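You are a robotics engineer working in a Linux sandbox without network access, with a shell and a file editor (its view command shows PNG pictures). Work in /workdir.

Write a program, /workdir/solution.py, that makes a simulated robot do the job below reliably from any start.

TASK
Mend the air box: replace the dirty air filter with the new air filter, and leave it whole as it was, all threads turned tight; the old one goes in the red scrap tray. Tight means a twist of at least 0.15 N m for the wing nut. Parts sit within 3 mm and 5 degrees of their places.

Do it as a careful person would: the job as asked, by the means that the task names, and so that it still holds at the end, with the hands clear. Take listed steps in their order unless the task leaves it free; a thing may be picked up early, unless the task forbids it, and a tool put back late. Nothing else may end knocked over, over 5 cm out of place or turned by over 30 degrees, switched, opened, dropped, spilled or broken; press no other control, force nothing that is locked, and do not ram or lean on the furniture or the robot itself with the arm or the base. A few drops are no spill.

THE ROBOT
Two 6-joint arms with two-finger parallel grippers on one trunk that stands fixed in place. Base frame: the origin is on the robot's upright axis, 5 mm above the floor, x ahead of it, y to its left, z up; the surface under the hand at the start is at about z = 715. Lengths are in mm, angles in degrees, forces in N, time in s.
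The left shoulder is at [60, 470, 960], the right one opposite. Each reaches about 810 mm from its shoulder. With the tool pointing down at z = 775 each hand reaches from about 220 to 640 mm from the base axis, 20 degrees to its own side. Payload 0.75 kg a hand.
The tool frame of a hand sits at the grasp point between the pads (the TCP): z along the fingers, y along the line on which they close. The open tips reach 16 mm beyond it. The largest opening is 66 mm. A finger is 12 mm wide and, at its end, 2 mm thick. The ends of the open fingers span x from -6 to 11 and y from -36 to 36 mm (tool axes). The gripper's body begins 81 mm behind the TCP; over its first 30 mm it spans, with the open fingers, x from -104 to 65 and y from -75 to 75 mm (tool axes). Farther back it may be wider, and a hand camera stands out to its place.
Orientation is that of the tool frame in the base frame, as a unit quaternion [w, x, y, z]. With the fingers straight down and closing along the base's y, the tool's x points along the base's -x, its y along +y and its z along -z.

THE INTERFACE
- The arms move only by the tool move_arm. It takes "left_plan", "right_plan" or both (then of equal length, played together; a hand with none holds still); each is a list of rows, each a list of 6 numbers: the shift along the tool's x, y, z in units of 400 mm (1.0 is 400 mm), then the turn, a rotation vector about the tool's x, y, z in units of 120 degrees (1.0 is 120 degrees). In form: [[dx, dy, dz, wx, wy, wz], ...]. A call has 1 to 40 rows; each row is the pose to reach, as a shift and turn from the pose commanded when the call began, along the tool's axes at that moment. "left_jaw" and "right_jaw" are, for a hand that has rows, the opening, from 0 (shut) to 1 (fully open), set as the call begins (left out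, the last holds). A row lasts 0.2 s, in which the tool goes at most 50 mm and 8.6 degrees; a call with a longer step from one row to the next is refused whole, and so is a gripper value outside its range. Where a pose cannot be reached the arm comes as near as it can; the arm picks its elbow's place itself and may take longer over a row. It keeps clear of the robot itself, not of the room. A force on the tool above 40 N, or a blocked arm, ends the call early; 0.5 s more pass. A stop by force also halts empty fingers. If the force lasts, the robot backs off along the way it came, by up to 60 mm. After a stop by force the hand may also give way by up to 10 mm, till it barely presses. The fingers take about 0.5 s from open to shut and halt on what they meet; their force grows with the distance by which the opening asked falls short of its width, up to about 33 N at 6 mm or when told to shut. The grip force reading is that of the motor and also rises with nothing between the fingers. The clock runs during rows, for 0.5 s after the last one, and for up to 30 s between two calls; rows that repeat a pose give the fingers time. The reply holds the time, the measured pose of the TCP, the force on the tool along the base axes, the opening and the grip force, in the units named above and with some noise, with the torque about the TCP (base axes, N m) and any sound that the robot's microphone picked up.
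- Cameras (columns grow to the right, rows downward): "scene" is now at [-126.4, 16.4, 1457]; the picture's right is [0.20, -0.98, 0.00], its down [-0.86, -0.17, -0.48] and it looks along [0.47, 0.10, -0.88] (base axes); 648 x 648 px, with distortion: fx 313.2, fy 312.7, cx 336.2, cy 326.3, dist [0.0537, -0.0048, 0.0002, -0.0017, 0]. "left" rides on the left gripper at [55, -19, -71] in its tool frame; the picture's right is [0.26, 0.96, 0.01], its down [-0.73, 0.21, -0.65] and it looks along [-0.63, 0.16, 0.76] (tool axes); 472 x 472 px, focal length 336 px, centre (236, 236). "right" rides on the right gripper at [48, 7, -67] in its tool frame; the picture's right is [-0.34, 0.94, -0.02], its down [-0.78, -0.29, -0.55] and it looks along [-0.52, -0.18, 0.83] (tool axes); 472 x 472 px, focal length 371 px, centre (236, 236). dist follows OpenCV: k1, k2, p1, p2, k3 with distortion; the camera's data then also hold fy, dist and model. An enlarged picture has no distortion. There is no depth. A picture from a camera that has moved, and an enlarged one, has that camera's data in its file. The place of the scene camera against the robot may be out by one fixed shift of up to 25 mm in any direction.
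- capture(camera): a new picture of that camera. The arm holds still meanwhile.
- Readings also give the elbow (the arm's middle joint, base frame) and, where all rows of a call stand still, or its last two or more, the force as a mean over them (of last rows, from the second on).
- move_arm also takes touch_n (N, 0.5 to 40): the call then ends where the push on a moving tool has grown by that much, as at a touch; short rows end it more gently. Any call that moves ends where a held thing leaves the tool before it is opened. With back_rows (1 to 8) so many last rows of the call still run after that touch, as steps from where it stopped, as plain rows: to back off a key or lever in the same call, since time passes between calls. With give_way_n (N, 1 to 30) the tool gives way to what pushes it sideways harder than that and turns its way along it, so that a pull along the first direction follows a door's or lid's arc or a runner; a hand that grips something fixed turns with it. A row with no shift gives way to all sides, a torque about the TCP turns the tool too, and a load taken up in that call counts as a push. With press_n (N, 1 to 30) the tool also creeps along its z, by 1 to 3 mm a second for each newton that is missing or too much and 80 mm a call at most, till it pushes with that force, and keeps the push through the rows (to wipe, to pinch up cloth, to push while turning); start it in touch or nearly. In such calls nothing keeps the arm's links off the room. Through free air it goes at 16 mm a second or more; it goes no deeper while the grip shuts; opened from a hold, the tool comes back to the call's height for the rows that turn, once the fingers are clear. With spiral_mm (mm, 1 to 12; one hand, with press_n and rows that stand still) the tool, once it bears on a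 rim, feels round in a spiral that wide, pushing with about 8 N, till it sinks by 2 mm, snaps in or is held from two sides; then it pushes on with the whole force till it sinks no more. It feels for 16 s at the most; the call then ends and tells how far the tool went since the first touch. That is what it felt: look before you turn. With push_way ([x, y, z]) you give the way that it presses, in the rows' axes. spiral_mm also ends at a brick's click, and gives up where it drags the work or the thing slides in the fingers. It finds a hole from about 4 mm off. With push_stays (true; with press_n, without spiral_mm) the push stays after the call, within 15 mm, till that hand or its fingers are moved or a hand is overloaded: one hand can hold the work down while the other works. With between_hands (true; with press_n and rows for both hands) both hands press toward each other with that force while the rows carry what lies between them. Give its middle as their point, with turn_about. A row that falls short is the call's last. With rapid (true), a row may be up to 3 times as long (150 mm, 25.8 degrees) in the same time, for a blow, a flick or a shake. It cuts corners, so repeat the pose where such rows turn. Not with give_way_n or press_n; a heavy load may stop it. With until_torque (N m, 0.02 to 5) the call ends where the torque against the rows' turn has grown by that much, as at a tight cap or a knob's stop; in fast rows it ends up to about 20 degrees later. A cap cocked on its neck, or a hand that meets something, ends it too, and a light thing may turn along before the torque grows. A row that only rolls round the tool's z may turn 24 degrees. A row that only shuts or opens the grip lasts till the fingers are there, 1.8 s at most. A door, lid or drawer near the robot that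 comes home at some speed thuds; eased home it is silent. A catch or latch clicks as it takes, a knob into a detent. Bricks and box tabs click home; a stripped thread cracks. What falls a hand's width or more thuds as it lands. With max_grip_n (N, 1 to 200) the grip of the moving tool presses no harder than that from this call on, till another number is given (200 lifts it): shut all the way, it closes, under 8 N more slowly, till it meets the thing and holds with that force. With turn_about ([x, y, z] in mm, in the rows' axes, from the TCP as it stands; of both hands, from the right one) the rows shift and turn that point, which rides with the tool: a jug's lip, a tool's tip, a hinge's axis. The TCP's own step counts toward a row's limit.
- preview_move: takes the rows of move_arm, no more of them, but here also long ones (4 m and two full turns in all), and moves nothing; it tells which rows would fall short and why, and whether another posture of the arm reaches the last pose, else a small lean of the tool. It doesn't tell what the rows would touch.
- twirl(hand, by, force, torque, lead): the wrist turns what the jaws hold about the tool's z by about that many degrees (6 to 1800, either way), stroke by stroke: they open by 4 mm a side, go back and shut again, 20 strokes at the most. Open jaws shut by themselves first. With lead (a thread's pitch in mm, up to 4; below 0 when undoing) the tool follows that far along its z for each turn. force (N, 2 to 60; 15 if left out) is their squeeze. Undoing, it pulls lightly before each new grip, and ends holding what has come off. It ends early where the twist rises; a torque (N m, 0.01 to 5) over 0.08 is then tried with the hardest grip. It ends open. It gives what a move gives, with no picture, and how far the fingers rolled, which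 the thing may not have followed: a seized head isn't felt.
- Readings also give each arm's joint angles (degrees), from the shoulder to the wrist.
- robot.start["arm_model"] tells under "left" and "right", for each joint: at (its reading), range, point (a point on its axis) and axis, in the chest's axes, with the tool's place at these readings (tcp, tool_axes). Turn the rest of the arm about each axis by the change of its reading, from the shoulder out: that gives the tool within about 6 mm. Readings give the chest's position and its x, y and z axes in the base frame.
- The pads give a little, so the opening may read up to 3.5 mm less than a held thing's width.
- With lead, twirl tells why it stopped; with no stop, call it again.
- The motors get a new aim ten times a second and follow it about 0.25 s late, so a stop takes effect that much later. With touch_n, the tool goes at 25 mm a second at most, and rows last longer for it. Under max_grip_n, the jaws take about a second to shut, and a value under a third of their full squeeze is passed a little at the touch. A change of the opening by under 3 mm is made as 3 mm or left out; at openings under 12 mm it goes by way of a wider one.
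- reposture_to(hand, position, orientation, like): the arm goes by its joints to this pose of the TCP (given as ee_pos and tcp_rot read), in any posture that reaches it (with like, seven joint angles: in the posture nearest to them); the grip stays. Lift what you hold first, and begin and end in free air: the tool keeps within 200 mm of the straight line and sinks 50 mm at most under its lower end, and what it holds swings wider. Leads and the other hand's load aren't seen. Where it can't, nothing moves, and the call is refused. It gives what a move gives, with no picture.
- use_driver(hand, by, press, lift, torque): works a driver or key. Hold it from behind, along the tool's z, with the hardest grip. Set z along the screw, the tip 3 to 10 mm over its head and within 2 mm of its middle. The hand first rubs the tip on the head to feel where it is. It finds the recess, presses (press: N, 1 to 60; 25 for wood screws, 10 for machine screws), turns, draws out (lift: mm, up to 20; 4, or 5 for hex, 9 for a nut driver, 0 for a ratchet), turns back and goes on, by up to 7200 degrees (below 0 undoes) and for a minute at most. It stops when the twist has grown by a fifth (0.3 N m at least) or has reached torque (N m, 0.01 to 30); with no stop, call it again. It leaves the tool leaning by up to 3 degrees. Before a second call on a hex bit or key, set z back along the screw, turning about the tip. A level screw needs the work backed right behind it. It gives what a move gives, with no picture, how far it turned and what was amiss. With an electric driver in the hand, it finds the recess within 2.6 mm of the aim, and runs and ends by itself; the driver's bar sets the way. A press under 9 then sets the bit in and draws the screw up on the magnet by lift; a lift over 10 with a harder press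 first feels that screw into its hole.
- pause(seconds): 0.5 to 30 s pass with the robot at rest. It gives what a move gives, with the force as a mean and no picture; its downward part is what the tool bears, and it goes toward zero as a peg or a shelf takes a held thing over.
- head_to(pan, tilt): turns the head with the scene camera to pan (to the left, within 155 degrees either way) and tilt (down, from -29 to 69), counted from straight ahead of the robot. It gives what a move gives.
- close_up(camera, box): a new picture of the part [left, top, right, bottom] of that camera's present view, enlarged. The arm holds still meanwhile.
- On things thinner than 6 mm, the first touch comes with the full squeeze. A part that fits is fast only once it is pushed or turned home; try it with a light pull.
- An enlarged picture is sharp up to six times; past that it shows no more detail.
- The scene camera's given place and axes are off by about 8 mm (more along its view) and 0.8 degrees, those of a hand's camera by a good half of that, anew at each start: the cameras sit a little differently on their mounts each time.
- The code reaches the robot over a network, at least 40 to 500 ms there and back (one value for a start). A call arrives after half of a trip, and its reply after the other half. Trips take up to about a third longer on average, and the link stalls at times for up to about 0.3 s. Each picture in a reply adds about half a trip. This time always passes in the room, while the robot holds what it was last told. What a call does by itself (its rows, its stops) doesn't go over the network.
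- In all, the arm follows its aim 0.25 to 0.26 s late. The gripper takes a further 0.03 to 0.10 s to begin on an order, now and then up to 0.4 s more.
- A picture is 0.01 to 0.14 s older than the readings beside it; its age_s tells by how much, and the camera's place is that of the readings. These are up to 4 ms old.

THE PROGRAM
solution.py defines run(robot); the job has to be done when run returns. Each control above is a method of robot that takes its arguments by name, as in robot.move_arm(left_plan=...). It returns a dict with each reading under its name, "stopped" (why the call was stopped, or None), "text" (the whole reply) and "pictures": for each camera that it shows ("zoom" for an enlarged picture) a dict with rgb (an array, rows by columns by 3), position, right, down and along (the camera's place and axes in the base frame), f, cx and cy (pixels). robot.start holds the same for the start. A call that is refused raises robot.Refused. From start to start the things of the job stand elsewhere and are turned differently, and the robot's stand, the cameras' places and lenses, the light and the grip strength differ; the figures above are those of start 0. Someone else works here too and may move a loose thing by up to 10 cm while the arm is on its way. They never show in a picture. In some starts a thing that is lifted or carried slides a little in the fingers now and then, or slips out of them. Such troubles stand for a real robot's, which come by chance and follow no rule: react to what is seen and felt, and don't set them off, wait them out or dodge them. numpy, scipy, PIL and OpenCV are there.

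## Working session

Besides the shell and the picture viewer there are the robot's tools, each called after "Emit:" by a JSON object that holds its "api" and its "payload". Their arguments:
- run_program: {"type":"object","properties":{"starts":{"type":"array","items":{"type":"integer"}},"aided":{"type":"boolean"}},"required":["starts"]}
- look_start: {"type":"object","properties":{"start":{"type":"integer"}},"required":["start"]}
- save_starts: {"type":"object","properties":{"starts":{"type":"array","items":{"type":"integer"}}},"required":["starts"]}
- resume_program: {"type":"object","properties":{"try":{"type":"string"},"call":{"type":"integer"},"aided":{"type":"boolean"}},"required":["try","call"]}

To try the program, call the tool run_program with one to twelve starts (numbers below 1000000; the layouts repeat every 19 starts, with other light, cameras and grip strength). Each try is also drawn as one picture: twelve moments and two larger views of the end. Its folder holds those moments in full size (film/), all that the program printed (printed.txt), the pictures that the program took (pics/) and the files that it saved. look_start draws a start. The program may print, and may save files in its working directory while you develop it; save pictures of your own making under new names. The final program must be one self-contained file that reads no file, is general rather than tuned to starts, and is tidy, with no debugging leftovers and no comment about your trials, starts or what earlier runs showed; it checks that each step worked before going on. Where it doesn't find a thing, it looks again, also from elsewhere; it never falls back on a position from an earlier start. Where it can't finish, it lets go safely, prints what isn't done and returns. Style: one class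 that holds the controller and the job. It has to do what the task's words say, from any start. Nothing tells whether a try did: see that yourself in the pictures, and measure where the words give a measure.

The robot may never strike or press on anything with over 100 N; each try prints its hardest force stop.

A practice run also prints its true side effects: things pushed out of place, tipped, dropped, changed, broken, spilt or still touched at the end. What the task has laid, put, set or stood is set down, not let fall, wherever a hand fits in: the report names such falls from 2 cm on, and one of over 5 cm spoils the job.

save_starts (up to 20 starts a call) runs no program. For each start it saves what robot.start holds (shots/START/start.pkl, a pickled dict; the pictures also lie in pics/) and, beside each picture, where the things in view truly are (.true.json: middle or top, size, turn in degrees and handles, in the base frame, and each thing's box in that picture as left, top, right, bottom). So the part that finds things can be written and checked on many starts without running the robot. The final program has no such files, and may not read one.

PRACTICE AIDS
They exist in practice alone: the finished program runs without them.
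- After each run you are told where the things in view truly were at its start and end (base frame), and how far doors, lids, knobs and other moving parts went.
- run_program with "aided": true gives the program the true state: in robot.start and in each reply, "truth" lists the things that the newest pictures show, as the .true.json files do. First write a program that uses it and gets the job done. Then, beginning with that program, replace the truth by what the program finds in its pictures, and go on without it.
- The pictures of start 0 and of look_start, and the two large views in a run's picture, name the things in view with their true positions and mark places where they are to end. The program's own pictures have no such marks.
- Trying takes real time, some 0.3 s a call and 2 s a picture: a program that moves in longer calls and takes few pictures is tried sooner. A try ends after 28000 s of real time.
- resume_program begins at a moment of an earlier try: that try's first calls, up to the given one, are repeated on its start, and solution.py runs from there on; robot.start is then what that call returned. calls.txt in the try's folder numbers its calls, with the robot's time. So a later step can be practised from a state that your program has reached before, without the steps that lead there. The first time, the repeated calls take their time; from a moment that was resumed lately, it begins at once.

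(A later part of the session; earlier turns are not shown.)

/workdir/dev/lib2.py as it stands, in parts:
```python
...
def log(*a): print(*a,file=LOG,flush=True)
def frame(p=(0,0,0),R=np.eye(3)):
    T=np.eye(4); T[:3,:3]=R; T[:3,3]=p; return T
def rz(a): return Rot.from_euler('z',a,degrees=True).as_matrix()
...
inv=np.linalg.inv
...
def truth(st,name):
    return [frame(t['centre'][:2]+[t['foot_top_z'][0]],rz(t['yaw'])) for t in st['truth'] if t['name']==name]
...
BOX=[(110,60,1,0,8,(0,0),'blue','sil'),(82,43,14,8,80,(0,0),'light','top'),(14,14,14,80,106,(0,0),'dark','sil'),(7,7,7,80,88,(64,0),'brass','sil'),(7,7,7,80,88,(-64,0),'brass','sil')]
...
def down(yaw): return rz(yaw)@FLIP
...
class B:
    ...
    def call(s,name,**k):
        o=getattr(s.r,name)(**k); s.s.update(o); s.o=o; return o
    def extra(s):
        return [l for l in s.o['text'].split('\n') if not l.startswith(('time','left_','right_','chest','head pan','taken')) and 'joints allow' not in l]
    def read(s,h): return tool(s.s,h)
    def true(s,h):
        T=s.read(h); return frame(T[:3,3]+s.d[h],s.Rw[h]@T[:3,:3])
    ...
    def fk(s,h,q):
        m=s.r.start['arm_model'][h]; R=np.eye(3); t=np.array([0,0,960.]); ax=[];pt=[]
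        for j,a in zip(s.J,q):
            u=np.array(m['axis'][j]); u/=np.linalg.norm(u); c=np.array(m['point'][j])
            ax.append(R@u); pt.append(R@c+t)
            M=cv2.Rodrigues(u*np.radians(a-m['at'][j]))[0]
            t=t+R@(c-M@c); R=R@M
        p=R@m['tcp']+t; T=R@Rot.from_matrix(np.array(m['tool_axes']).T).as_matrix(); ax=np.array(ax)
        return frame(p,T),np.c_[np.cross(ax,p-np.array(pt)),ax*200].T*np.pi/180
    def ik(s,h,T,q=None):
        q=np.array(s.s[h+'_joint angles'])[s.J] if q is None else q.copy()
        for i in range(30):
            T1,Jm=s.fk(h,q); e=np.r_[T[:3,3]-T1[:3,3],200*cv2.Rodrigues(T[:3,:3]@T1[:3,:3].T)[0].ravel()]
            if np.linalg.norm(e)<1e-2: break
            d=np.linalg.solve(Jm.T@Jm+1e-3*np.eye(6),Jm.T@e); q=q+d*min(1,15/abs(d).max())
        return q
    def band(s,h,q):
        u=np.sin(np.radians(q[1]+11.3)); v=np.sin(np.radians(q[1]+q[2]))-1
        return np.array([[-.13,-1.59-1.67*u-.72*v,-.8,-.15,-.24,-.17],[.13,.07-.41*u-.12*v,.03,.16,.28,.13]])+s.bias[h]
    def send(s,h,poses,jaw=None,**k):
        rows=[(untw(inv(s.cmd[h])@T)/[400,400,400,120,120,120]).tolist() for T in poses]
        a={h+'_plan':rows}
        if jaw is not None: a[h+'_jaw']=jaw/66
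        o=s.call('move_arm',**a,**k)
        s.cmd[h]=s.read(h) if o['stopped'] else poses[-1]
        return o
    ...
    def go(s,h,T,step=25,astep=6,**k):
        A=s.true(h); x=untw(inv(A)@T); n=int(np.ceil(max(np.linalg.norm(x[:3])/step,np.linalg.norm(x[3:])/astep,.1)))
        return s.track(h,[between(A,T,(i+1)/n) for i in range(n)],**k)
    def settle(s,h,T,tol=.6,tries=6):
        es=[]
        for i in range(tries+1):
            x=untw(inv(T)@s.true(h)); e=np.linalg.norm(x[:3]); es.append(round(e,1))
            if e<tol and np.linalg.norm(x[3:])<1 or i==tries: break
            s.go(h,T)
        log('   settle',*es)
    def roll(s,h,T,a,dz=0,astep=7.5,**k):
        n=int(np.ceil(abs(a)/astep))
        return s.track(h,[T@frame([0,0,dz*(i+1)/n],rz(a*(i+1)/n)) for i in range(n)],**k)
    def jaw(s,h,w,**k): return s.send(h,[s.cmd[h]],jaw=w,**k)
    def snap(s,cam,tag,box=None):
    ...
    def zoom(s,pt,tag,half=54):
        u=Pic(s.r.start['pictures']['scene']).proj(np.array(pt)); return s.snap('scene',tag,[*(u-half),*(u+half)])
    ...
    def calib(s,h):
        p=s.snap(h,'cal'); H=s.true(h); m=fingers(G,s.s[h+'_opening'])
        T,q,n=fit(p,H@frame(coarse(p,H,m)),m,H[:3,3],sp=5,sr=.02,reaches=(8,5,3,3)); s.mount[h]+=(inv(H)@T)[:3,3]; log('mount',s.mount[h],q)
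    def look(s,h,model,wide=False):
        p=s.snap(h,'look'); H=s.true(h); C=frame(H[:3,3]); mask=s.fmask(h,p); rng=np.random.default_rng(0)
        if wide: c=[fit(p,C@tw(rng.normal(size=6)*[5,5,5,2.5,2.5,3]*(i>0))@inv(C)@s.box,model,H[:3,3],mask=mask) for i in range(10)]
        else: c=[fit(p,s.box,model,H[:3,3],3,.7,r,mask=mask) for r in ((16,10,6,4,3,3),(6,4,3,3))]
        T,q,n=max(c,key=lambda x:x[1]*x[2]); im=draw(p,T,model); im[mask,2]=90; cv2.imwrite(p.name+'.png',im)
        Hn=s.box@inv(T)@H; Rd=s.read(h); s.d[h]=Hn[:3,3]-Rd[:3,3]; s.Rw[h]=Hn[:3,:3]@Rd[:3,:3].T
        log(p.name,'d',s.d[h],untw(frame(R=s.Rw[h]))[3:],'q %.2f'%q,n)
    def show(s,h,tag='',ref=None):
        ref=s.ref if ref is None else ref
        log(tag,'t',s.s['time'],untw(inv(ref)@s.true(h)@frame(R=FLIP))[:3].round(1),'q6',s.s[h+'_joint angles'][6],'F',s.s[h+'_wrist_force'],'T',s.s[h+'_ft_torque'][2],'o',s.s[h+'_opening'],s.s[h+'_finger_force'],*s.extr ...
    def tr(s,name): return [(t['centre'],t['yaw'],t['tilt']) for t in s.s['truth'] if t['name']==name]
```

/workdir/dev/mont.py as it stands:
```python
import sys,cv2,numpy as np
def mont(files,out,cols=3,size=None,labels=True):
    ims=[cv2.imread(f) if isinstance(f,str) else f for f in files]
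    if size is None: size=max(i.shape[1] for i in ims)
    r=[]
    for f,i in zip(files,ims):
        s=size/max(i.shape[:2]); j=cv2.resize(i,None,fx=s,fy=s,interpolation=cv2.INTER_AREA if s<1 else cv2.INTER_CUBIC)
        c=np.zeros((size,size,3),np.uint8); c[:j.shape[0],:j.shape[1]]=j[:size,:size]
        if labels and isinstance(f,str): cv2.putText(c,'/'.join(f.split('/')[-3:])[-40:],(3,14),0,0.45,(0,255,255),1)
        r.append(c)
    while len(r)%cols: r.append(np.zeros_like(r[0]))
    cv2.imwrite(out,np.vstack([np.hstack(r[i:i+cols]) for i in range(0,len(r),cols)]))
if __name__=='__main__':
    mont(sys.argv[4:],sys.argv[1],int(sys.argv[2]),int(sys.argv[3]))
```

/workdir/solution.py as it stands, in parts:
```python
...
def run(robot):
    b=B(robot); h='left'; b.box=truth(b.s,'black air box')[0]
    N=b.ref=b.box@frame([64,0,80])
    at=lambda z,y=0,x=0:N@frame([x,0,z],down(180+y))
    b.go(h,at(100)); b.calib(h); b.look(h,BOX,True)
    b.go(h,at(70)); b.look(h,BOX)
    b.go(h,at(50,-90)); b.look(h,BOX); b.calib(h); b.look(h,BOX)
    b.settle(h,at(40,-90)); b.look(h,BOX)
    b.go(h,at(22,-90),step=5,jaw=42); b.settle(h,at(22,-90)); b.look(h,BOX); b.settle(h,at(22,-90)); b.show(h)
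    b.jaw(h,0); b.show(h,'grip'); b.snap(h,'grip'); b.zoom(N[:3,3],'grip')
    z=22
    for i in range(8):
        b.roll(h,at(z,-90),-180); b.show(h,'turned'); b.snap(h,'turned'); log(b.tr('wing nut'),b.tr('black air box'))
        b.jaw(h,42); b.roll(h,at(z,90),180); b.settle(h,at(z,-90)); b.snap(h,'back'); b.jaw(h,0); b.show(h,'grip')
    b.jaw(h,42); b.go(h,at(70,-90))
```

View /workdir/dev/m1.png

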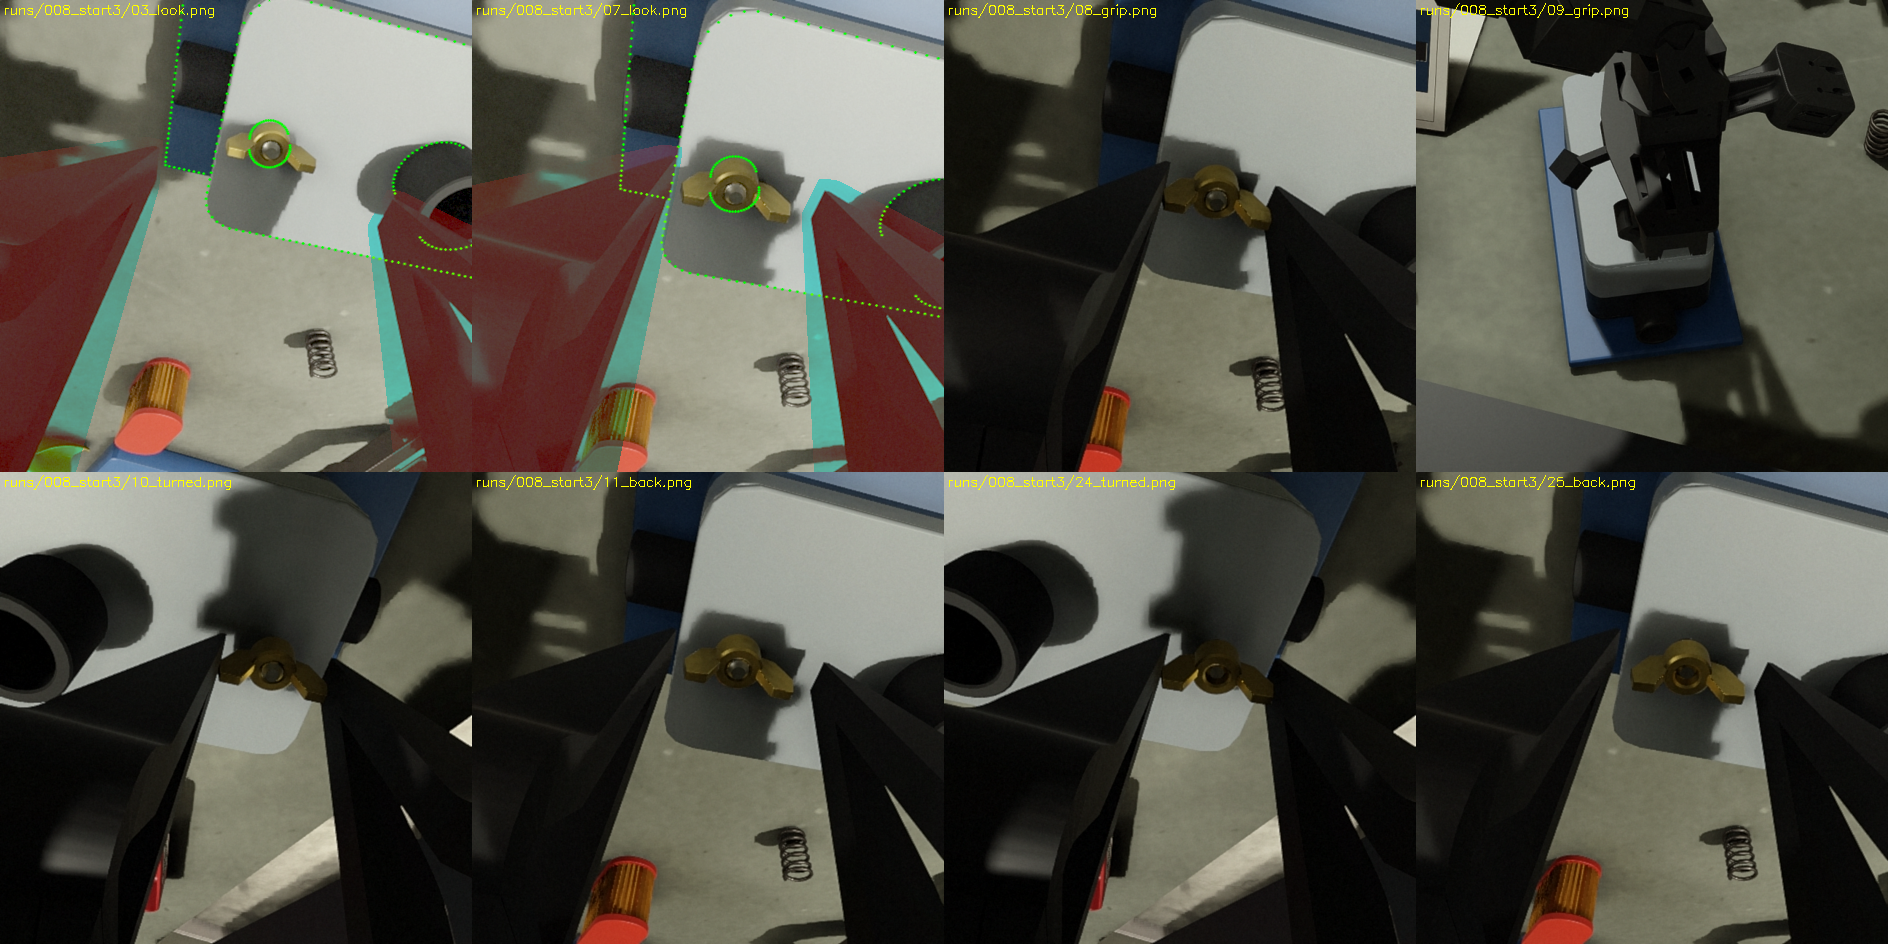

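```bash
cd /workdir && python3 - <<'E'
s=open('dev/lib2.py').read()
s=s.replace("""            s.go(h,T)
        log('   settle',*es)""","""            s.go(h,T); s.learn(h)
        s.es=es
    def learn(s,h):
        e=np.clip(s.err,-.6,.6); s.bias[h]+=e*np.array([np.where(s.way<0,.45,.2),np.where(s.way>0,.45,.2)])
    def repost(s,h,T):
        q=Rot.from_matrix(T[:3,:3]).as_quat()
        s.call('reposture_to',hand=h,position=T[:3,3].tolist(),orientation=[float(x) for x in (q[3],*q[:3])]); s.cmd[h]=T""")
s=s.replace("*s.extra())\n    def tr","*s.extra(),'settle',*getattr(s,'es',[])); s.es=[]\n    def tr")
s=s.replace("s.o=o; return o","s.o=o; s.nc+=1; return o").replace("s.n=0;","s.n=0; s.nc=0;")
s+='''    def save(s,tag):
        log('SAVE',tag,'call',s.nc); pickle.dump({k:v for k,v in s.__dict__.items() if k not in ('r','s','o')},open(tag+'.state','wb'))
'''
s=s.replace("m=s.r.start['arm_model'][h]","m=s.am[h]").replace("s.nc=0;","s.nc=0; s.am=robot.start.get('arm_model');")
open('dev/lib2.py','w').write(s)
E
cat dev/lib2.py > solution.py; cat >> solution.py <<'E'
def run(robot):
    b=B(robot); h='left'; b.box=truth(b.s,'black air box')[0]
    N=b.ref=b.box@frame([64,0,80]); M=BOX[:3]
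    at=lambda z,y=0,x=0:N@frame([x,0,z],down(180+y))
    nut=lambda:[t for t in b.tr('wing nut') if t[0][0]<400]
    b.repost(h,at(100)); b.calib(h); b.look(h,BOX,True)
    b.go(h,at(50,-90)); b.settle(h,at(40,-90)); b.show(h); b.look(h,BOX)
    b.go(h,at(22,-90),step=5,jaw=42); b.settle(h,at(22,-90)); b.show(h); b.look(h,BOX); b.settle(h,at(22,-90)); b.show(h); log(b.bias[h])
    b.jaw(h,0); z=22
    for i in range(26):
        b.roll(h,at(z,-90),-180,dz=-2); z+=.5
        if i%4==0 or i>15: b.snap(h,'turned'); b.show(h,f'{i} {nut()}')
        if i>13:
            b.go(h,at(z+6,90),step=3); up=(inv(N)@b.true(h))[2,3]-z; log('  up %.1f'%up,b.s[h+'_wrist_force'])
            if up>3: break
            b.go(h,at(z,90))
        b.jaw(h,42); b.roll(h,at(z,90),180)
        if i%4==3: b.look(h,M)
        b.settle(h,at(z,-90),tol=.9); b.jaw(h,0)
    b.go(h,at(50,90),step=5); b.snap(h,'off'); b.show(h,f'off {nut()}')
    b.settle(h,at(38,90)); b.look(h,M); b.settle(h,at(38,90)); b.show(h)
    b.go(h,at(27,90),step=2); b.snap(h,'on'); b.show(h,f'on {nut()}')
    for i in range(28):
        z=(inv(N)@b.true(h))[2,3] if i==0 else max(22,z-.5)
        o=b.roll(h,at(z-(4 if i<2 else 0),90),180,dz=.5,until_torque=.2)
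        if i<3 or i>17 or o['stopped']: b.show(h,f'{i}'); b.snap(h,'turned'); log(nut())
        if o['stopped']: break
        b.jaw(h,42); b.roll(h,at(z,-90),-180)
        if i%4==3: b.look(h,M)
        b.settle(h,at(z,90),tol=.9); b.jaw(h,0)
    for i in range(6):
        b.send(h,[b.cmd[h]@frame(R=rz(2))]); b.show(h,'more'); b.snap(h,'more'); log(nut(),b.tr('black air box'))
    b.jaw(h,42); b.go(h,b.true(h)@frame([0,0,-50]))
E
```

```text
(no output)
```

Emit:
{"api": "run_program", "payload": {"starts": [3], "aided": true}}

```text
start 3: the program ran to its end; ended at 470 s after 171 calls; force stops 0; side effects: none; picture: runs/009_start3/film.png
truly, at the start (base frame, mm): black air box middle [385.0, 147.0, 760.0], turned -157.0 degrees; new air filter middle [422.0, -179.0, 743.0], turned -84.0 degrees; grey air box cover middle [385.0, 147.0, 788.0], turned -157.0 degrees; wing nut middle [444.0, 172.0, 803.0], turned -157.0 degrees; wing nut middle [326.0, 123.0, 803.0], turned -157.0 degrees; scrap top [309.0, 381.0, 719.0], turned -64.0 degrees; valve spring middle [499.0, -22.0, 734.0], turned -113.0 degrees; red scrap tray middle [309.0, 381.0, 732.0], turned -64.0 degrees; air box leaflet middle [506.0, 527.0, 848.0], turned -86.0 degrees; T-handle scraper middle [738.0, 370.0, 909.0], turned 167.0 degrees; cream-handled pick middle [736.0, 343.0, 908.0], turned -15.0 degrees; small rag middle [726.0, 40.0, 892.0], its own corners [[663.0, 66.0, 885.0], [689.0, -6.0, 872.0], [788.0, 14.0, 904.0], [764.0, 91.0, 896.0]], 79% lying open; narrow oily rag middle [738.0, 140.0, 896.0], its own corners [[663.0, 125.0, 882.0], [738.0, 63.0, 890.0], [807.0, 152.0, 916.0], [730.0, 213.0, 910.0]], 76% lying open; cylinder head middle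 [778.0, 499.0, 954.0], turned -100.0 degrees
truly, at the end (base frame, mm): black air box middle [383.0, 150.0, 760.0], turned -159.0 degrees; new air filter middle [422.0, -179.0, 743.0], turned -84.0 degrees; grey air box cover middle [383.0, 150.0, 788.0], turned -159.0 degrees; wing nut middle [442.0, 172.0, 803.0], turned -159.0 degrees; wing nut middle [323.0, 127.0, 803.0], turned -3.0 degrees; scrap top [309.0, 381.0, 719.0], turned -64.0 degrees; valve spring middle [499.0, -22.0, 734.0], turned -113.0 degrees; red scrap tray middle [309.0, 381.0, 732.0], turned -64.0 degrees; small rag middle [726.0, 40.0, 892.0], its own corners [[663.0, 66.0, 885.0], [689.0, -6.0, 872.0], [788.0, 14.0, 904.0], [764.0, 91.0, 896.0]], 79% lying open; narrow oily rag middle [738.0, 140.0, 896.0], its own corners [[663.0, 125.0, 882.0], [738.0, 63.0, 890.0], [807.0, 152.0, 916.0], [730.0, 213.0, 910.0]], 76% lying open; T-handle scraper middle [738.0, 370.0, 909.0], turned 167.0 degrees; air box leaflet middle [506.0, 527.0, 848.0], turned -86.0 degrees
```

```bash
cd /workdir; d=$(ls -d runs/* | tail -1); cat $d/log.txt | sed 's/  */ /g; s/\.0\b//g' | cut -c1-300;  python3 dev/mont.py dev/m1.png 4 472 $d/*_off.png $d/*_on.png $(ls $d/*_more.png | sed -n '1p;$p')
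```

```text
mount [-6.74 2.12 6.71] 0.8493150684931506
01_look d [-2.09 -1.71 2.68] [-2.93 0.7 3.53] q 0.77 333
 t 9.3 [ 0.1 0.3 39.9] q6 -15.9 F [1.6, -2.9, 4.7] T -0.01 o 65.9 0.1 settle 8.8 0.3
02_look d [-2.79 -2.95 2.87] [-2.7 1.51 3.88] q 0.75 172
 t 11.8 [ 0.1 0.1 22.1] q6 -15.7 F [2.7, -1.9, 4.7] T 0.03 o 42 0 settle 0.2
03_look d [-2.54 -2.99 2.58] [-2.84 1.45 4.04] q 0.64 141
 t 11.8 [-0.1 0.2 21.8] q6 -15.7 F [2.7, -1.9, 4.7] T 0.03 o 42 0 settle 0.3
[[-0.02 -0.05 0.08 0.01 -0.24 0.01]
 [-0.01 -0.12 0.19 0.01 -0.11 0.01]]
0 [([326, 123, 804], 22, 0)] t 20.1 [ 1.1 0.6 21.6] q6 164.1 F [4.6, -7.8, -10.1] T -0.03 o 29.6 26 settle
05_look d [-2. -4.09 2.4 ] [-2.96 1.48 4.5 ] q 0.65 89
4 [([325, 125, 806], 22, 0)] t 90.8 [ 0.9 -0.2 24.5] q6 163.7 F [-1, -0.1, -11.4] T -0.02 o 29.6 25.7 settle 1.1 0.9 1.2 0.9 1.4 1.3 0.4
07_look d [-1.21 -5.89 2.67] [-3.05 1.53 5.26] q 0.66 92
8 [([324, 127, 808], 22, 0)] t 151 [ 1.2 -0.2 27.5] q6 163 F [-2.9, 3.9, -10.6] T -0.14 o 29.6 26 settle 2.5 0.8
09_look d [-0.57 -7.16 2.55] [-3.09 1.56 5.67] q 0.67 92
12 [([324, 127, 812], 23, 2)] t 218.8 [ 0.9 0.3 30.8] q6 163 F [0.2, -2.4, -6.1] T 0.03 o 29.6 25.9 settle 1.5 0.9 0.4
 up 6.3 [5.1, -5.7, -6.2]
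off [([325, 128, 830], 24, 2)] t 257.2 [-0.1 0.5 50.2] q6 162.4 F [-1.8, 0.8, -7.4] T 0 o 29.6 26.5 settle 1.8 1.7 1.7 0.8
12_look d [ 0.11 -6.48 2.96] [-1.67 0.59 6.01] q 0.77 90
 t 262.3 [ 0.3 -0.4 38.3] q6 160.6 F [-8.3, 9.6, 0.8] T -0.08 o 29.6 26.2 settle 1.5 1.1 0.5
on [([324, 127, 809], 24, 0)] t 264.7 [-0.5 -0.1 29.4] q6 160.9 F [2.3, -3, 15.3] T 0.02 o 29.6 25.4 settle
0 t 272.3 [-0.4 -0.2 28.3] q6 -19.1 F [-6.4, 11.7, 10] T 0.02 o 29.6 26.1 settle
[([324, 127, 809], -155, 0)]
1 t 287.2 [-0.5 -0.4 28.6] q6 -18.8 F [-10.9, 14.2, 12] T 0.09 o 29.6 26.2 settle 0.5
[([324, 127, 808], 25, 0)]
2 t 302.9 [-0.4 -0.3 27.9] q6 -18.8 F [-4.3, 7, 3.7] T 0.06 o 29.4 25.9 settle 0.5
[([324, 127, 808], -154, 0)]
17_look d [ 0.93 -6.27 3.37] [-1.54 0.51 6.22] q 0.85 82
18_look d [ 1.37 -6.26 3.22] [-1.51 0.46 6.21] q 0.86 81
19_look d [ 2.09 -6.38 3.06] [-1.5 0.5 6.33] q 0.90 82
12 t 458.3 [ 4.1 -3.7 22.5] q6 33 F [-3.4, 1.8, 0.7] T 0.19 o 9.4 25.9 stopped in row 19 (left hand): the torque grew by the amount asked; the commanded pose is now the measured one settle 0.7
[([323, 127, 803], -1, 0)]
more t 459.7 [ 4.2 -3.9 22.5] q6 32.2 F [-4.4, 5.6, 0.2] T 0.42 o 9.2 26 settle
[([323, 127, 803], -1, 0)] [([383, 150, 760], -159, 0)]
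more t 461.2 [ 4.3 -3.9 22.5] q6 29.9 F [-0.1, -1.3, 0.6] T 0.37 o 9.4 25.9 settle
[([323, 127, 803], -2, 0)] [([383, 150, 760], -159, 0)]
more t 462.6 [ 4.4 -4. 22.5] q6 27.9 F [0, -0.7, 2.2] T 0.32 o 9.7 25.8 settle
[([323, 127, 803], -2, 0)] [([383, 150, 760], -159, 0)]
more t 464 [ 4.8 -4.3 22.5] q6 25.7 F [-1.6, 1.3, 2.5] T 0.35 o 9.9 26.3 settle
[([323, 127, 803], -2, 0)] [([383, 150, 760], -159, 0)]
more t 465.4 [ 5.1 -4.5 22.5] q6 23.4 F [-1.9, 0.6, 2.1] T 0.33 o 10.1 26.3 settle
[([323, 127, 803], -3, 0)] [([383, 150, 760], -159, 0)]
more t 466.9 [ 5.2 -4.5 22.4] q6 22.2 F [-0.1, -2.1, 4.2] T 0.4 o 9.9 26.3 settle
[([323, 127, 803], -3, 0)] [([383, 150, 760], -159, 0)]
```

View /workdir/dev/m1.png

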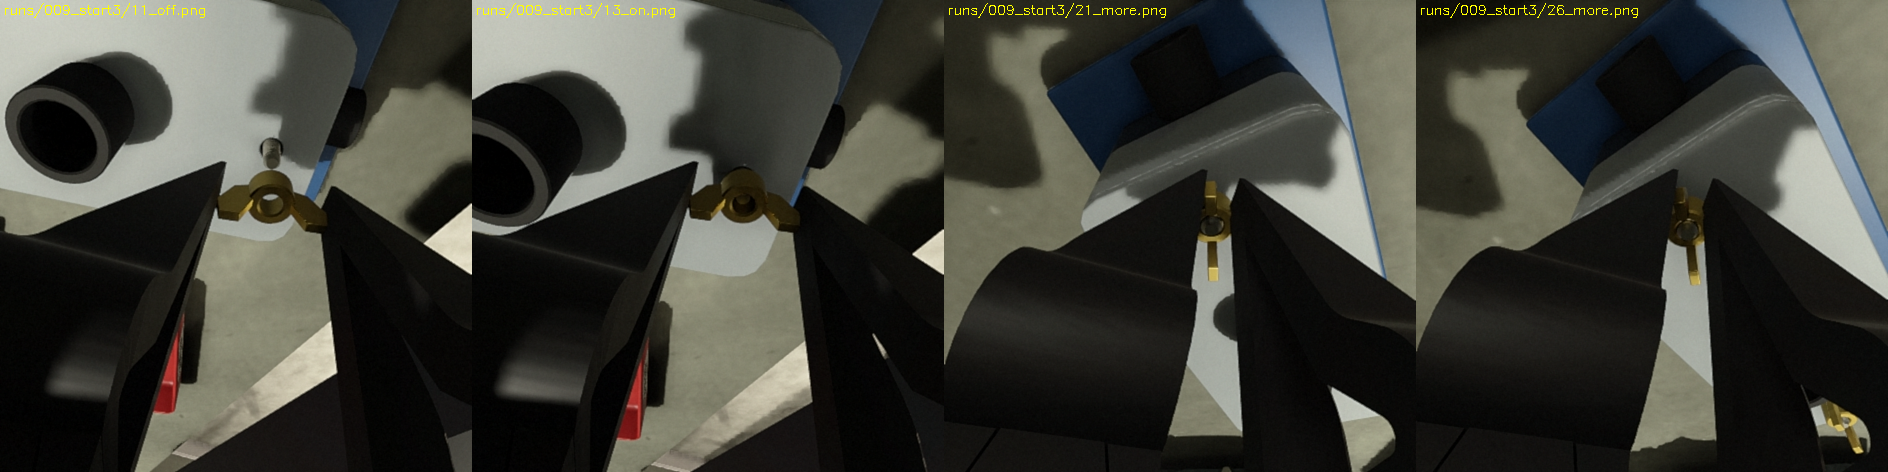

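```bash
cd /workdir && cat >> dev/lib2.py <<'E'
    def relax(s,h,lift=0):
        q=s.ik(h,s.read(h)@frame([0,0,-lift])); return s.fk(h,q+s.band(h,q).mean(0))[0]
    def spin(s,h,a,step=23,base=None,**k):
        n=int(np.ceil(abs(a)/step)); T=s.cmd[h] if base is None else base
        return s.send(h,([] if base is None else [T])+[T@frame(R=rz(a*(i+1)/n)) for i in range(n)],**k)
E
cat dev/lib2.py > solution.py; cat >> solution.py <<'E'
def run(robot):
    b=B(robot); h='left'; b.box=truth(b.s,'black air box')[0]; M=BOX[:3]; Z=b.box[2,3]
    b.repost('right',frame([250,-500,1050],down(0)))
    for k,(sx,park) in enumerate(((64,[290,235]),(-64,[335,255]))):
        N=b.ref=b.box@frame([sx,0,80])
        at=lambda z,y=0,x=0:N@frame([0,0,z],down(180+y))@frame([-x,0,0])
        if k==0: b.repost(h,at(100)); b.calib(h); b.look(h,BOX,True)
        else: b.go(h,at(80,-90)); b.look(h,M)
        b.go(h,at(50,-90)); b.settle(h,at(40,-90)); b.look(h,M)
        b.go(h,at(19,-90),step=5,jaw=42); b.settle(h,at(19,-90)); b.look(h,M)
        if k==0:
            b.settle(h,at(19,-90,4.5)); b.jaw(h,0); b.show(h,'grip'); b.snap(h,'deep')
            for i in range(10):
                b.spin(h,1.5); b.show(h,'more'); b.snap(h,'more'); log(b.tr('wing nut'))
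                if b.s[h+'_ft_torque'][2]>.45: break
            b.jaw(h,42)
        z=19
        for i in range(14):
            b.settle(h,at(z,-90),tol=1.2); b.jaw(h,0)
            b.spin(h,-180,base=b.relax(h)); z+=.5
            if i%4==0 or i>10: b.snap(h,'turned'); b.show(h,f"{i} {b.tr('wing nut')}")
            if i==13: break
            b.jaw(h,42); b.spin(h,180)
            if i%4==3: b.look(h,M)
        b.go(h,at(60,90),step=5); b.go(h,frame(park+[Z+140],down(23+90))); b.go(h,frame(park+[Z+40],down(23+90)),step=10); b.ref=frame(park+[Z])
        for z in (30,26,22,18,14):
            b.go(h,frame(park+[Z+z],down(23+90)),step=2); b.show(h,z)
            if b.true(h)[2,3]-Z-z>2.5: break
        b.jaw(h,42); b.go(h,frame(park+[Z+50],down(23+90)),step=5); b.snap(h,'parked'); log(b.tr('wing nut')); b.go(h,frame(park+[Z+160],down(23+90)))
    N=b.ref=b.box@frame([0,0,80])
    b.go(h,at(70,0),jaw=66); b.look(h,M); b.settle(h,at(50,0)); b.look(h,M); b.go(h,at(20,0,4.5),step=5); b.settle(h,at(20,0,4.5)); b.jaw(h,0); b.show(h,'grip'); b.snap(h,'cover')
    for z in (30,50,90): b.go(h,at(z,0,4.5),step=4); b.show(h,z)
    b.snap(h,'cover'); log(b.tr('grey air box cover')); b.zoom(N[:3,3],'cover')
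    b.settle(h,at(90,0,4.5)); b.show(h); log(b.bias[h])
    park=[330,-10]; b.ref=frame(park+[Z]); b.go(h,frame(park+[Z+170],down(23))); b.go(h,frame(park+[Z+80],down(23)),step=10)
    for z in (70,66,62,58,54,50):
        b.go(h,frame(park+[Z+z],down(23)),step=2); b.show(h,z)
        if b.true(h)[2,3]-Z-z>2.5: break
    b.jaw(h,66); b.go(h,frame(park+[Z+170],down(23)),step=10); b.ref=N
    b.go(h,at(120,0,-40)); b.snap(h,'open'); b.go(h,at(50,0)); b.snap(h,'open'); log([t for t in b.s['truth'] if 'dirty' in t['name']])
    b.go(h,at(-18,0),step=5); b.settle(h,at(-18,0)); b.snap(h,'old'); b.jaw(h,0); b.show(h,'grip')
    for z in (-10,0,50): b.go(h,at(z,0),step=4); b.show(h,z)
    b.snap(h,'old'); park=[309,381]; b.ref=frame(park+[Z]); b.go(h,at(80,0)); b.go(h,frame(park+[Z+160],down(90))); b.go(h,frame(park+[Z+80],down(90)),step=10)
    for z in (66,62,58,54,50,46,42):
        b.go(h,frame(park+[Z+z],down(90)),step=2); b.show(h,z)
        if b.true(h)[2,3]-Z-z>2.5: break
    b.jaw(h,66); b.go(h,frame(park+[Z+170],down(90)),step=10); b.zoom(N[:3,3],'empty',45); b.zoom(park+[Z+20],'tray',45)
    b.go(h,at(120,0,-40)); b.snap(h,'empty'); b.go(h,at(50,0)); b.snap(h,'empty'); b.go(h,at(60,90)); b.snap(h,'empty'); b.go(h,at(100,-90,-40)); b.snap(h,'empty')
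E
```

```text
(no output)
```

Emit:
{"api": "run_program", "payload": {"starts": [3], "aided": true}}

```text
start 3: the program crashed; ended at 197 s after 131 calls; force stops 0; side effects: none; picture: runs/010_start3/film.png
truly, at the start (base frame, mm): black air box middle [385.0, 147.0, 760.0], turned -157.0 degrees; new air filter middle [422.0, -179.0, 743.0], turned -84.0 degrees; grey air box cover middle [385.0, 147.0, 788.0], turned -157.0 degrees; wing nut middle [444.0, 172.0, 803.0], turned -157.0 degrees; wing nut middle [326.0, 123.0, 803.0], turned -157.0 degrees; scrap top [309.0, 381.0, 719.0], turned -64.0 degrees; valve spring middle [499.0, -22.0, 734.0], turned -113.0 degrees; red scrap tray middle [309.0, 381.0, 732.0], turned -64.0 degrees; air box leaflet middle [506.0, 527.0, 848.0], turned -86.0 degrees; T-handle scraper middle [738.0, 370.0, 909.0], turned 167.0 degrees; cream-handled pick middle [736.0, 343.0, 908.0], turned -15.0 degrees; small rag middle [726.0, 40.0, 892.0], its own corners [[663.0, 66.0, 885.0], [689.0, -6.0, 872.0], [788.0, 14.0, 904.0], [764.0, 91.0, 896.0]], 79% lying open; narrow oily rag middle [738.0, 140.0, 896.0], its own corners [[663.0, 125.0, 882.0], [738.0, 63.0, 890.0], [807.0, 152.0, 916.0], [730.0, 213.0, 910.0]], 76% lying open; cylinder head middle [778.0, 499.0, 954.0], turned -100.0 degrees
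truly, at the end (base frame, mm): black air box middle [386.0, 148.0, 760.0], turned -158.0 degrees; new air filter middle [422.0, -179.0, 743.0], turned -84.0 degrees; grey air box cover middle [386.0, 148.0, 788.0], turned -158.0 degrees; wing nut middle [445.0, 172.0, 803.0], turned -158.0 degrees; wing nut middle [294.0, 238.0, 723.0], turned 91.0 degrees; scrap top [309.0, 381.0, 719.0], turned -64.0 degrees; red scrap tray middle [309.0, 381.0, 732.0], turned -64.0 degrees; yellow cloth middle [315.0, -414.0, 732.0], its own corners [[253.0, -357.0, 716.0], [298.0, -444.0, 716.0], [411.0, -488.0, 716.0], [424.0, -376.0, 724.0]], 24% lying open; valve spring middle [499.0, -22.0, 734.0], turned -113.0 degrees; air box leaflet middle [506.0, 527.0, 848.0], turned -86.0 degrees; T-handle scraper middle [738.0, 370.0, 909.0], turned 167.0 degrees; cream-handled pick middle [736.0, 343.0, 908.0], turned -15.0 degrees; blue tray middle [543.0, -435.0, 729.0], turned -86.0 degrees; narrow oily rag middle [738.0, 140.0, 896.0], its own corners [[663.0, 125.0, 882.0], [738.0, 63.0, 890.0], [807.0, 152.0, 916.0], [730.0, 213.0, 910.0]], 76% lying open
Traceback (most recent call last):
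  File "solution.py", line 239, in run
    b.go(h,at(50,-90)); b.settle(h,at(40,-90)); b.look(h,M)
    ~~~~^^^^^^^^^^^^^^
  File "solution.py", line 174, in go
    return s.track(h,[between(A,T,(i+1)/n) for i in range(n)],**k)
           ~~~~~~~^^^^^^^^^^^^^^^^^^^^^^^^^^^^^^^^^^^^^^^^^^^^^^^^
  File "solution.py", line 168, in track
    o=s.send(h,poses[:40],**k); poses=poses[40:]
  File "solution.py", line 153, in send
    o=s.call('move_arm',**a,**k)
  File "solution.py", line 123, in call
    o=getattr(s.r,name)(**k); s.s.update(o); s.o=o; s.nc+=1; return o
Refused: row 1 steps farther than a row can; nothing moved
```

```bash
cd /workdir; d=$(ls -d runs/* | tail -1); grep -v _look $d/log.txt | sed 's/  */ /g; s/\.0\b//g; s/settle$//; s/ t [0-9.]* / /' | cut -c1-200;  python3 dev/mont.py dev/m1.png 4 472 $d/*_cover.png $d/*_open.png $d/*_old.png $d/*_tray.png $(ls $d/*_empty.png | head -4)
```

```text
mount [-7.19 1.56 7.22] 0.9315068493150684
grip [ 1.2 5.5 21.2] q6 -15.4 F [0.4, 0.4, -0.6] T -0.02 o 29.6 26.1 settle 4.5 0.7 0.6 1.3 1.1 1 2.3
more [ 1.3 5.6 21.2] q6 -16.3 F [-4, 2, -1.4] T 0.13 o 29.6 26.2 
[([445, 172, 803], -157, 0), ([326, 123, 803], -158, 0)]
more [ 1.4 5.5 21.2] q6 -17.8 F [-3.6, 1.4, -1.2] T 0.12 o 29.6 26.4 
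[([445, 172, 803], -157, 0), ([326, 123, 803], -160, 0)]
more [ 1.4 5.5 21.2] q6 -19.2 F [-3.1, 1.5, -1.6] T 0.14 o 29.6 26.2 
[([445, 172, 803], -157, 0), ([326, 123, 803], -161, 0)]
more [ 1.6 5.6 21.2] q6 -20.7 F [-4.6, 3.5, -0.9] T 0.13 o 29.6 25.5 
[([445, 172, 803], -157, 0), ([326, 123, 803], -162, 0)]
more [ 1.7 5.6 21.2] q6 -21.6 F [-1.2, 0.6, -2.5] T 0.3 o 29.6 26 
[([445, 172, 803], -157, 0), ([327, 123, 803], -163, 0)]
more [ 1.7 5.5 21.2] q6 -22.9 F [-2.1, 1.1, -2.2] T 0.3 o 29.6 26.2 
[([445, 172, 803], -157, 0), ([327, 123, 803], -165, 0)]
more [ 2. 5.1 21.3] q6 -25 F [-4.1, 3.2, -2.2] T 0.22 o 29.6 26.1 
[([445, 172, 803], -157, 0), ([327, 123, 803], -167, 0)]
more [ 2. 5.1 21.3] q6 -25.8 F [-2.7, 0, -2.5] T 0.3 o 29.6 25.9 
[([445, 172, 803], -157, 0), ([327, 123, 803], -167, 0)]
more [ 2.1 5.1 21.4] q6 -27.5 F [-1.7, -2, -0.8] T 0.36 o 29.6 25.9 
[([445, 172, 803], -157, 0), ([327, 123, 803], -168, 0)]
more [ 2.3 5.2 21.3] q6 -28.7 F [-1.1, 0.1, -1.1] T 0.37 o 29.6 26.1 
[([445, 172, 803], -157, 0), ([327, 123, 803], -169, 0)]
0 [([444, 173, 803], -159, 0), ([325, 127, 803], -78, 0)] [ 1.9 3.1 19.4] q6 163.9 F [5.5, -6.2, 0.5] T 0.02 o 8.6 25.8 settle 6.5 0.7
4 [([445, 172, 803], -158, 0), ([326, 124, 805], -91, 0)] [ 1.2 2.1 20.6] q6 163.4 F [5.1, -8.5, 0.7] T -0.02 o 11.8 25.8 settle 1.6 1.2 0.9
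8 [([445, 172, 803], -158, 0), ([327, 124, 807], -92, 0)] [ 1.2 1.4 24. ] q6 163.4 F [1.9, -4.5, -0.2] T -0.07 o 11.8 25.7 settle 1.2
11 [([445, 172, 803], -158, 0), ([327, 124, 809], 88, 0)] [ 1. 1.3 24.2] q6 163.3 F [3.7, -6.3, 1] T -0.04 o 11.8 26 settle 1.1
12 [([445, 172, 803], -158, 0), ([327, 124, 810], -90, 1)] [ 1.2 2. 25.7] q6 163.3 F [2.3, -3.5, 0.2] T 0.02 o 11.8 26.1 settle 1.9 1.2 1
13 [([445, 172, 803], -158, 0), ([327, 124, 810], 90, 2)] [ 1.1 1.9 26.2] q6 163.9 F [0.1, -1.6, -0.4] T -0.03 o 11.8 26.1 settle 0.6
30 [ 1.7 -1.5 30.9] q6 161.6 F [0.9, -1.1, 4.3] T 0.08 o 11.8 25.9 
26 [ 1.6 -0.7 26.8] q6 161.3 F [-1.5, 0.5, 5.6] T 0 o 11.8 26.2 
22 [ 2.2 -1.9 22.7] q6 161.4 F [-3.8, 4, 6] T 0.06 o 11.8 26.4 
18 [ 2.2 -2. 20.6] q6 161.5 F [-3.3, 3.7, 10.5] T -0.03 o 11.8 26.1 
[([445, 172, 803], -158, 0), ([294, 238, 723], 91, 0)]ls: cannot access 'runs/010_start3/*_empty.png': No such file or directory
[ WARN:0@0.008] global loadsave.cpp:275 findDecoder imread_('runs/010_start3/*_cover.png'): can't open/read file: check file path/integrity
[ WARN:0@0.008] global loadsave.cpp:275 findDecoder imread_('runs/010_start3/*_open.png'): can't open/read file: check file path/integrity
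[ WARN:0@0.008] global loadsave.cpp:275 findDecoder imread_('runs/010_start3/*_old.png'): can't open/read file: check file path/integrity
[ WARN:0@0.008] global loadsave.cpp:275 findDecoder imread_('runs/010_start3/*_tray.png'): can't open/read file: check file path/integrity
Traceback (most recent call last):
  File "/workdir/dev/mont.py", line 14, in <module>
    mont(sys.argv[4:],sys.argv[1],int(sys.argv[2]),int(sys.argv[3]))
    ~~~~^^^^^^^^^^^^^^^^^^^^^^^^^^^^^^^^^^^^^^^^^^^^^^^^^^^^^^^^^^^^
  File "/workdir/dev/mont.py", line 7, in mont
    s=size/max(i.shape[:2]); j=cv2.resize(i,None,fx=s,fy=s,interpolation=cv2.INTER_AREA if s<1 else cv2.INTER_CUBIC)
               ^^^^^^^
AttributeError: 'NoneType' object has no attribute 'shape'
```

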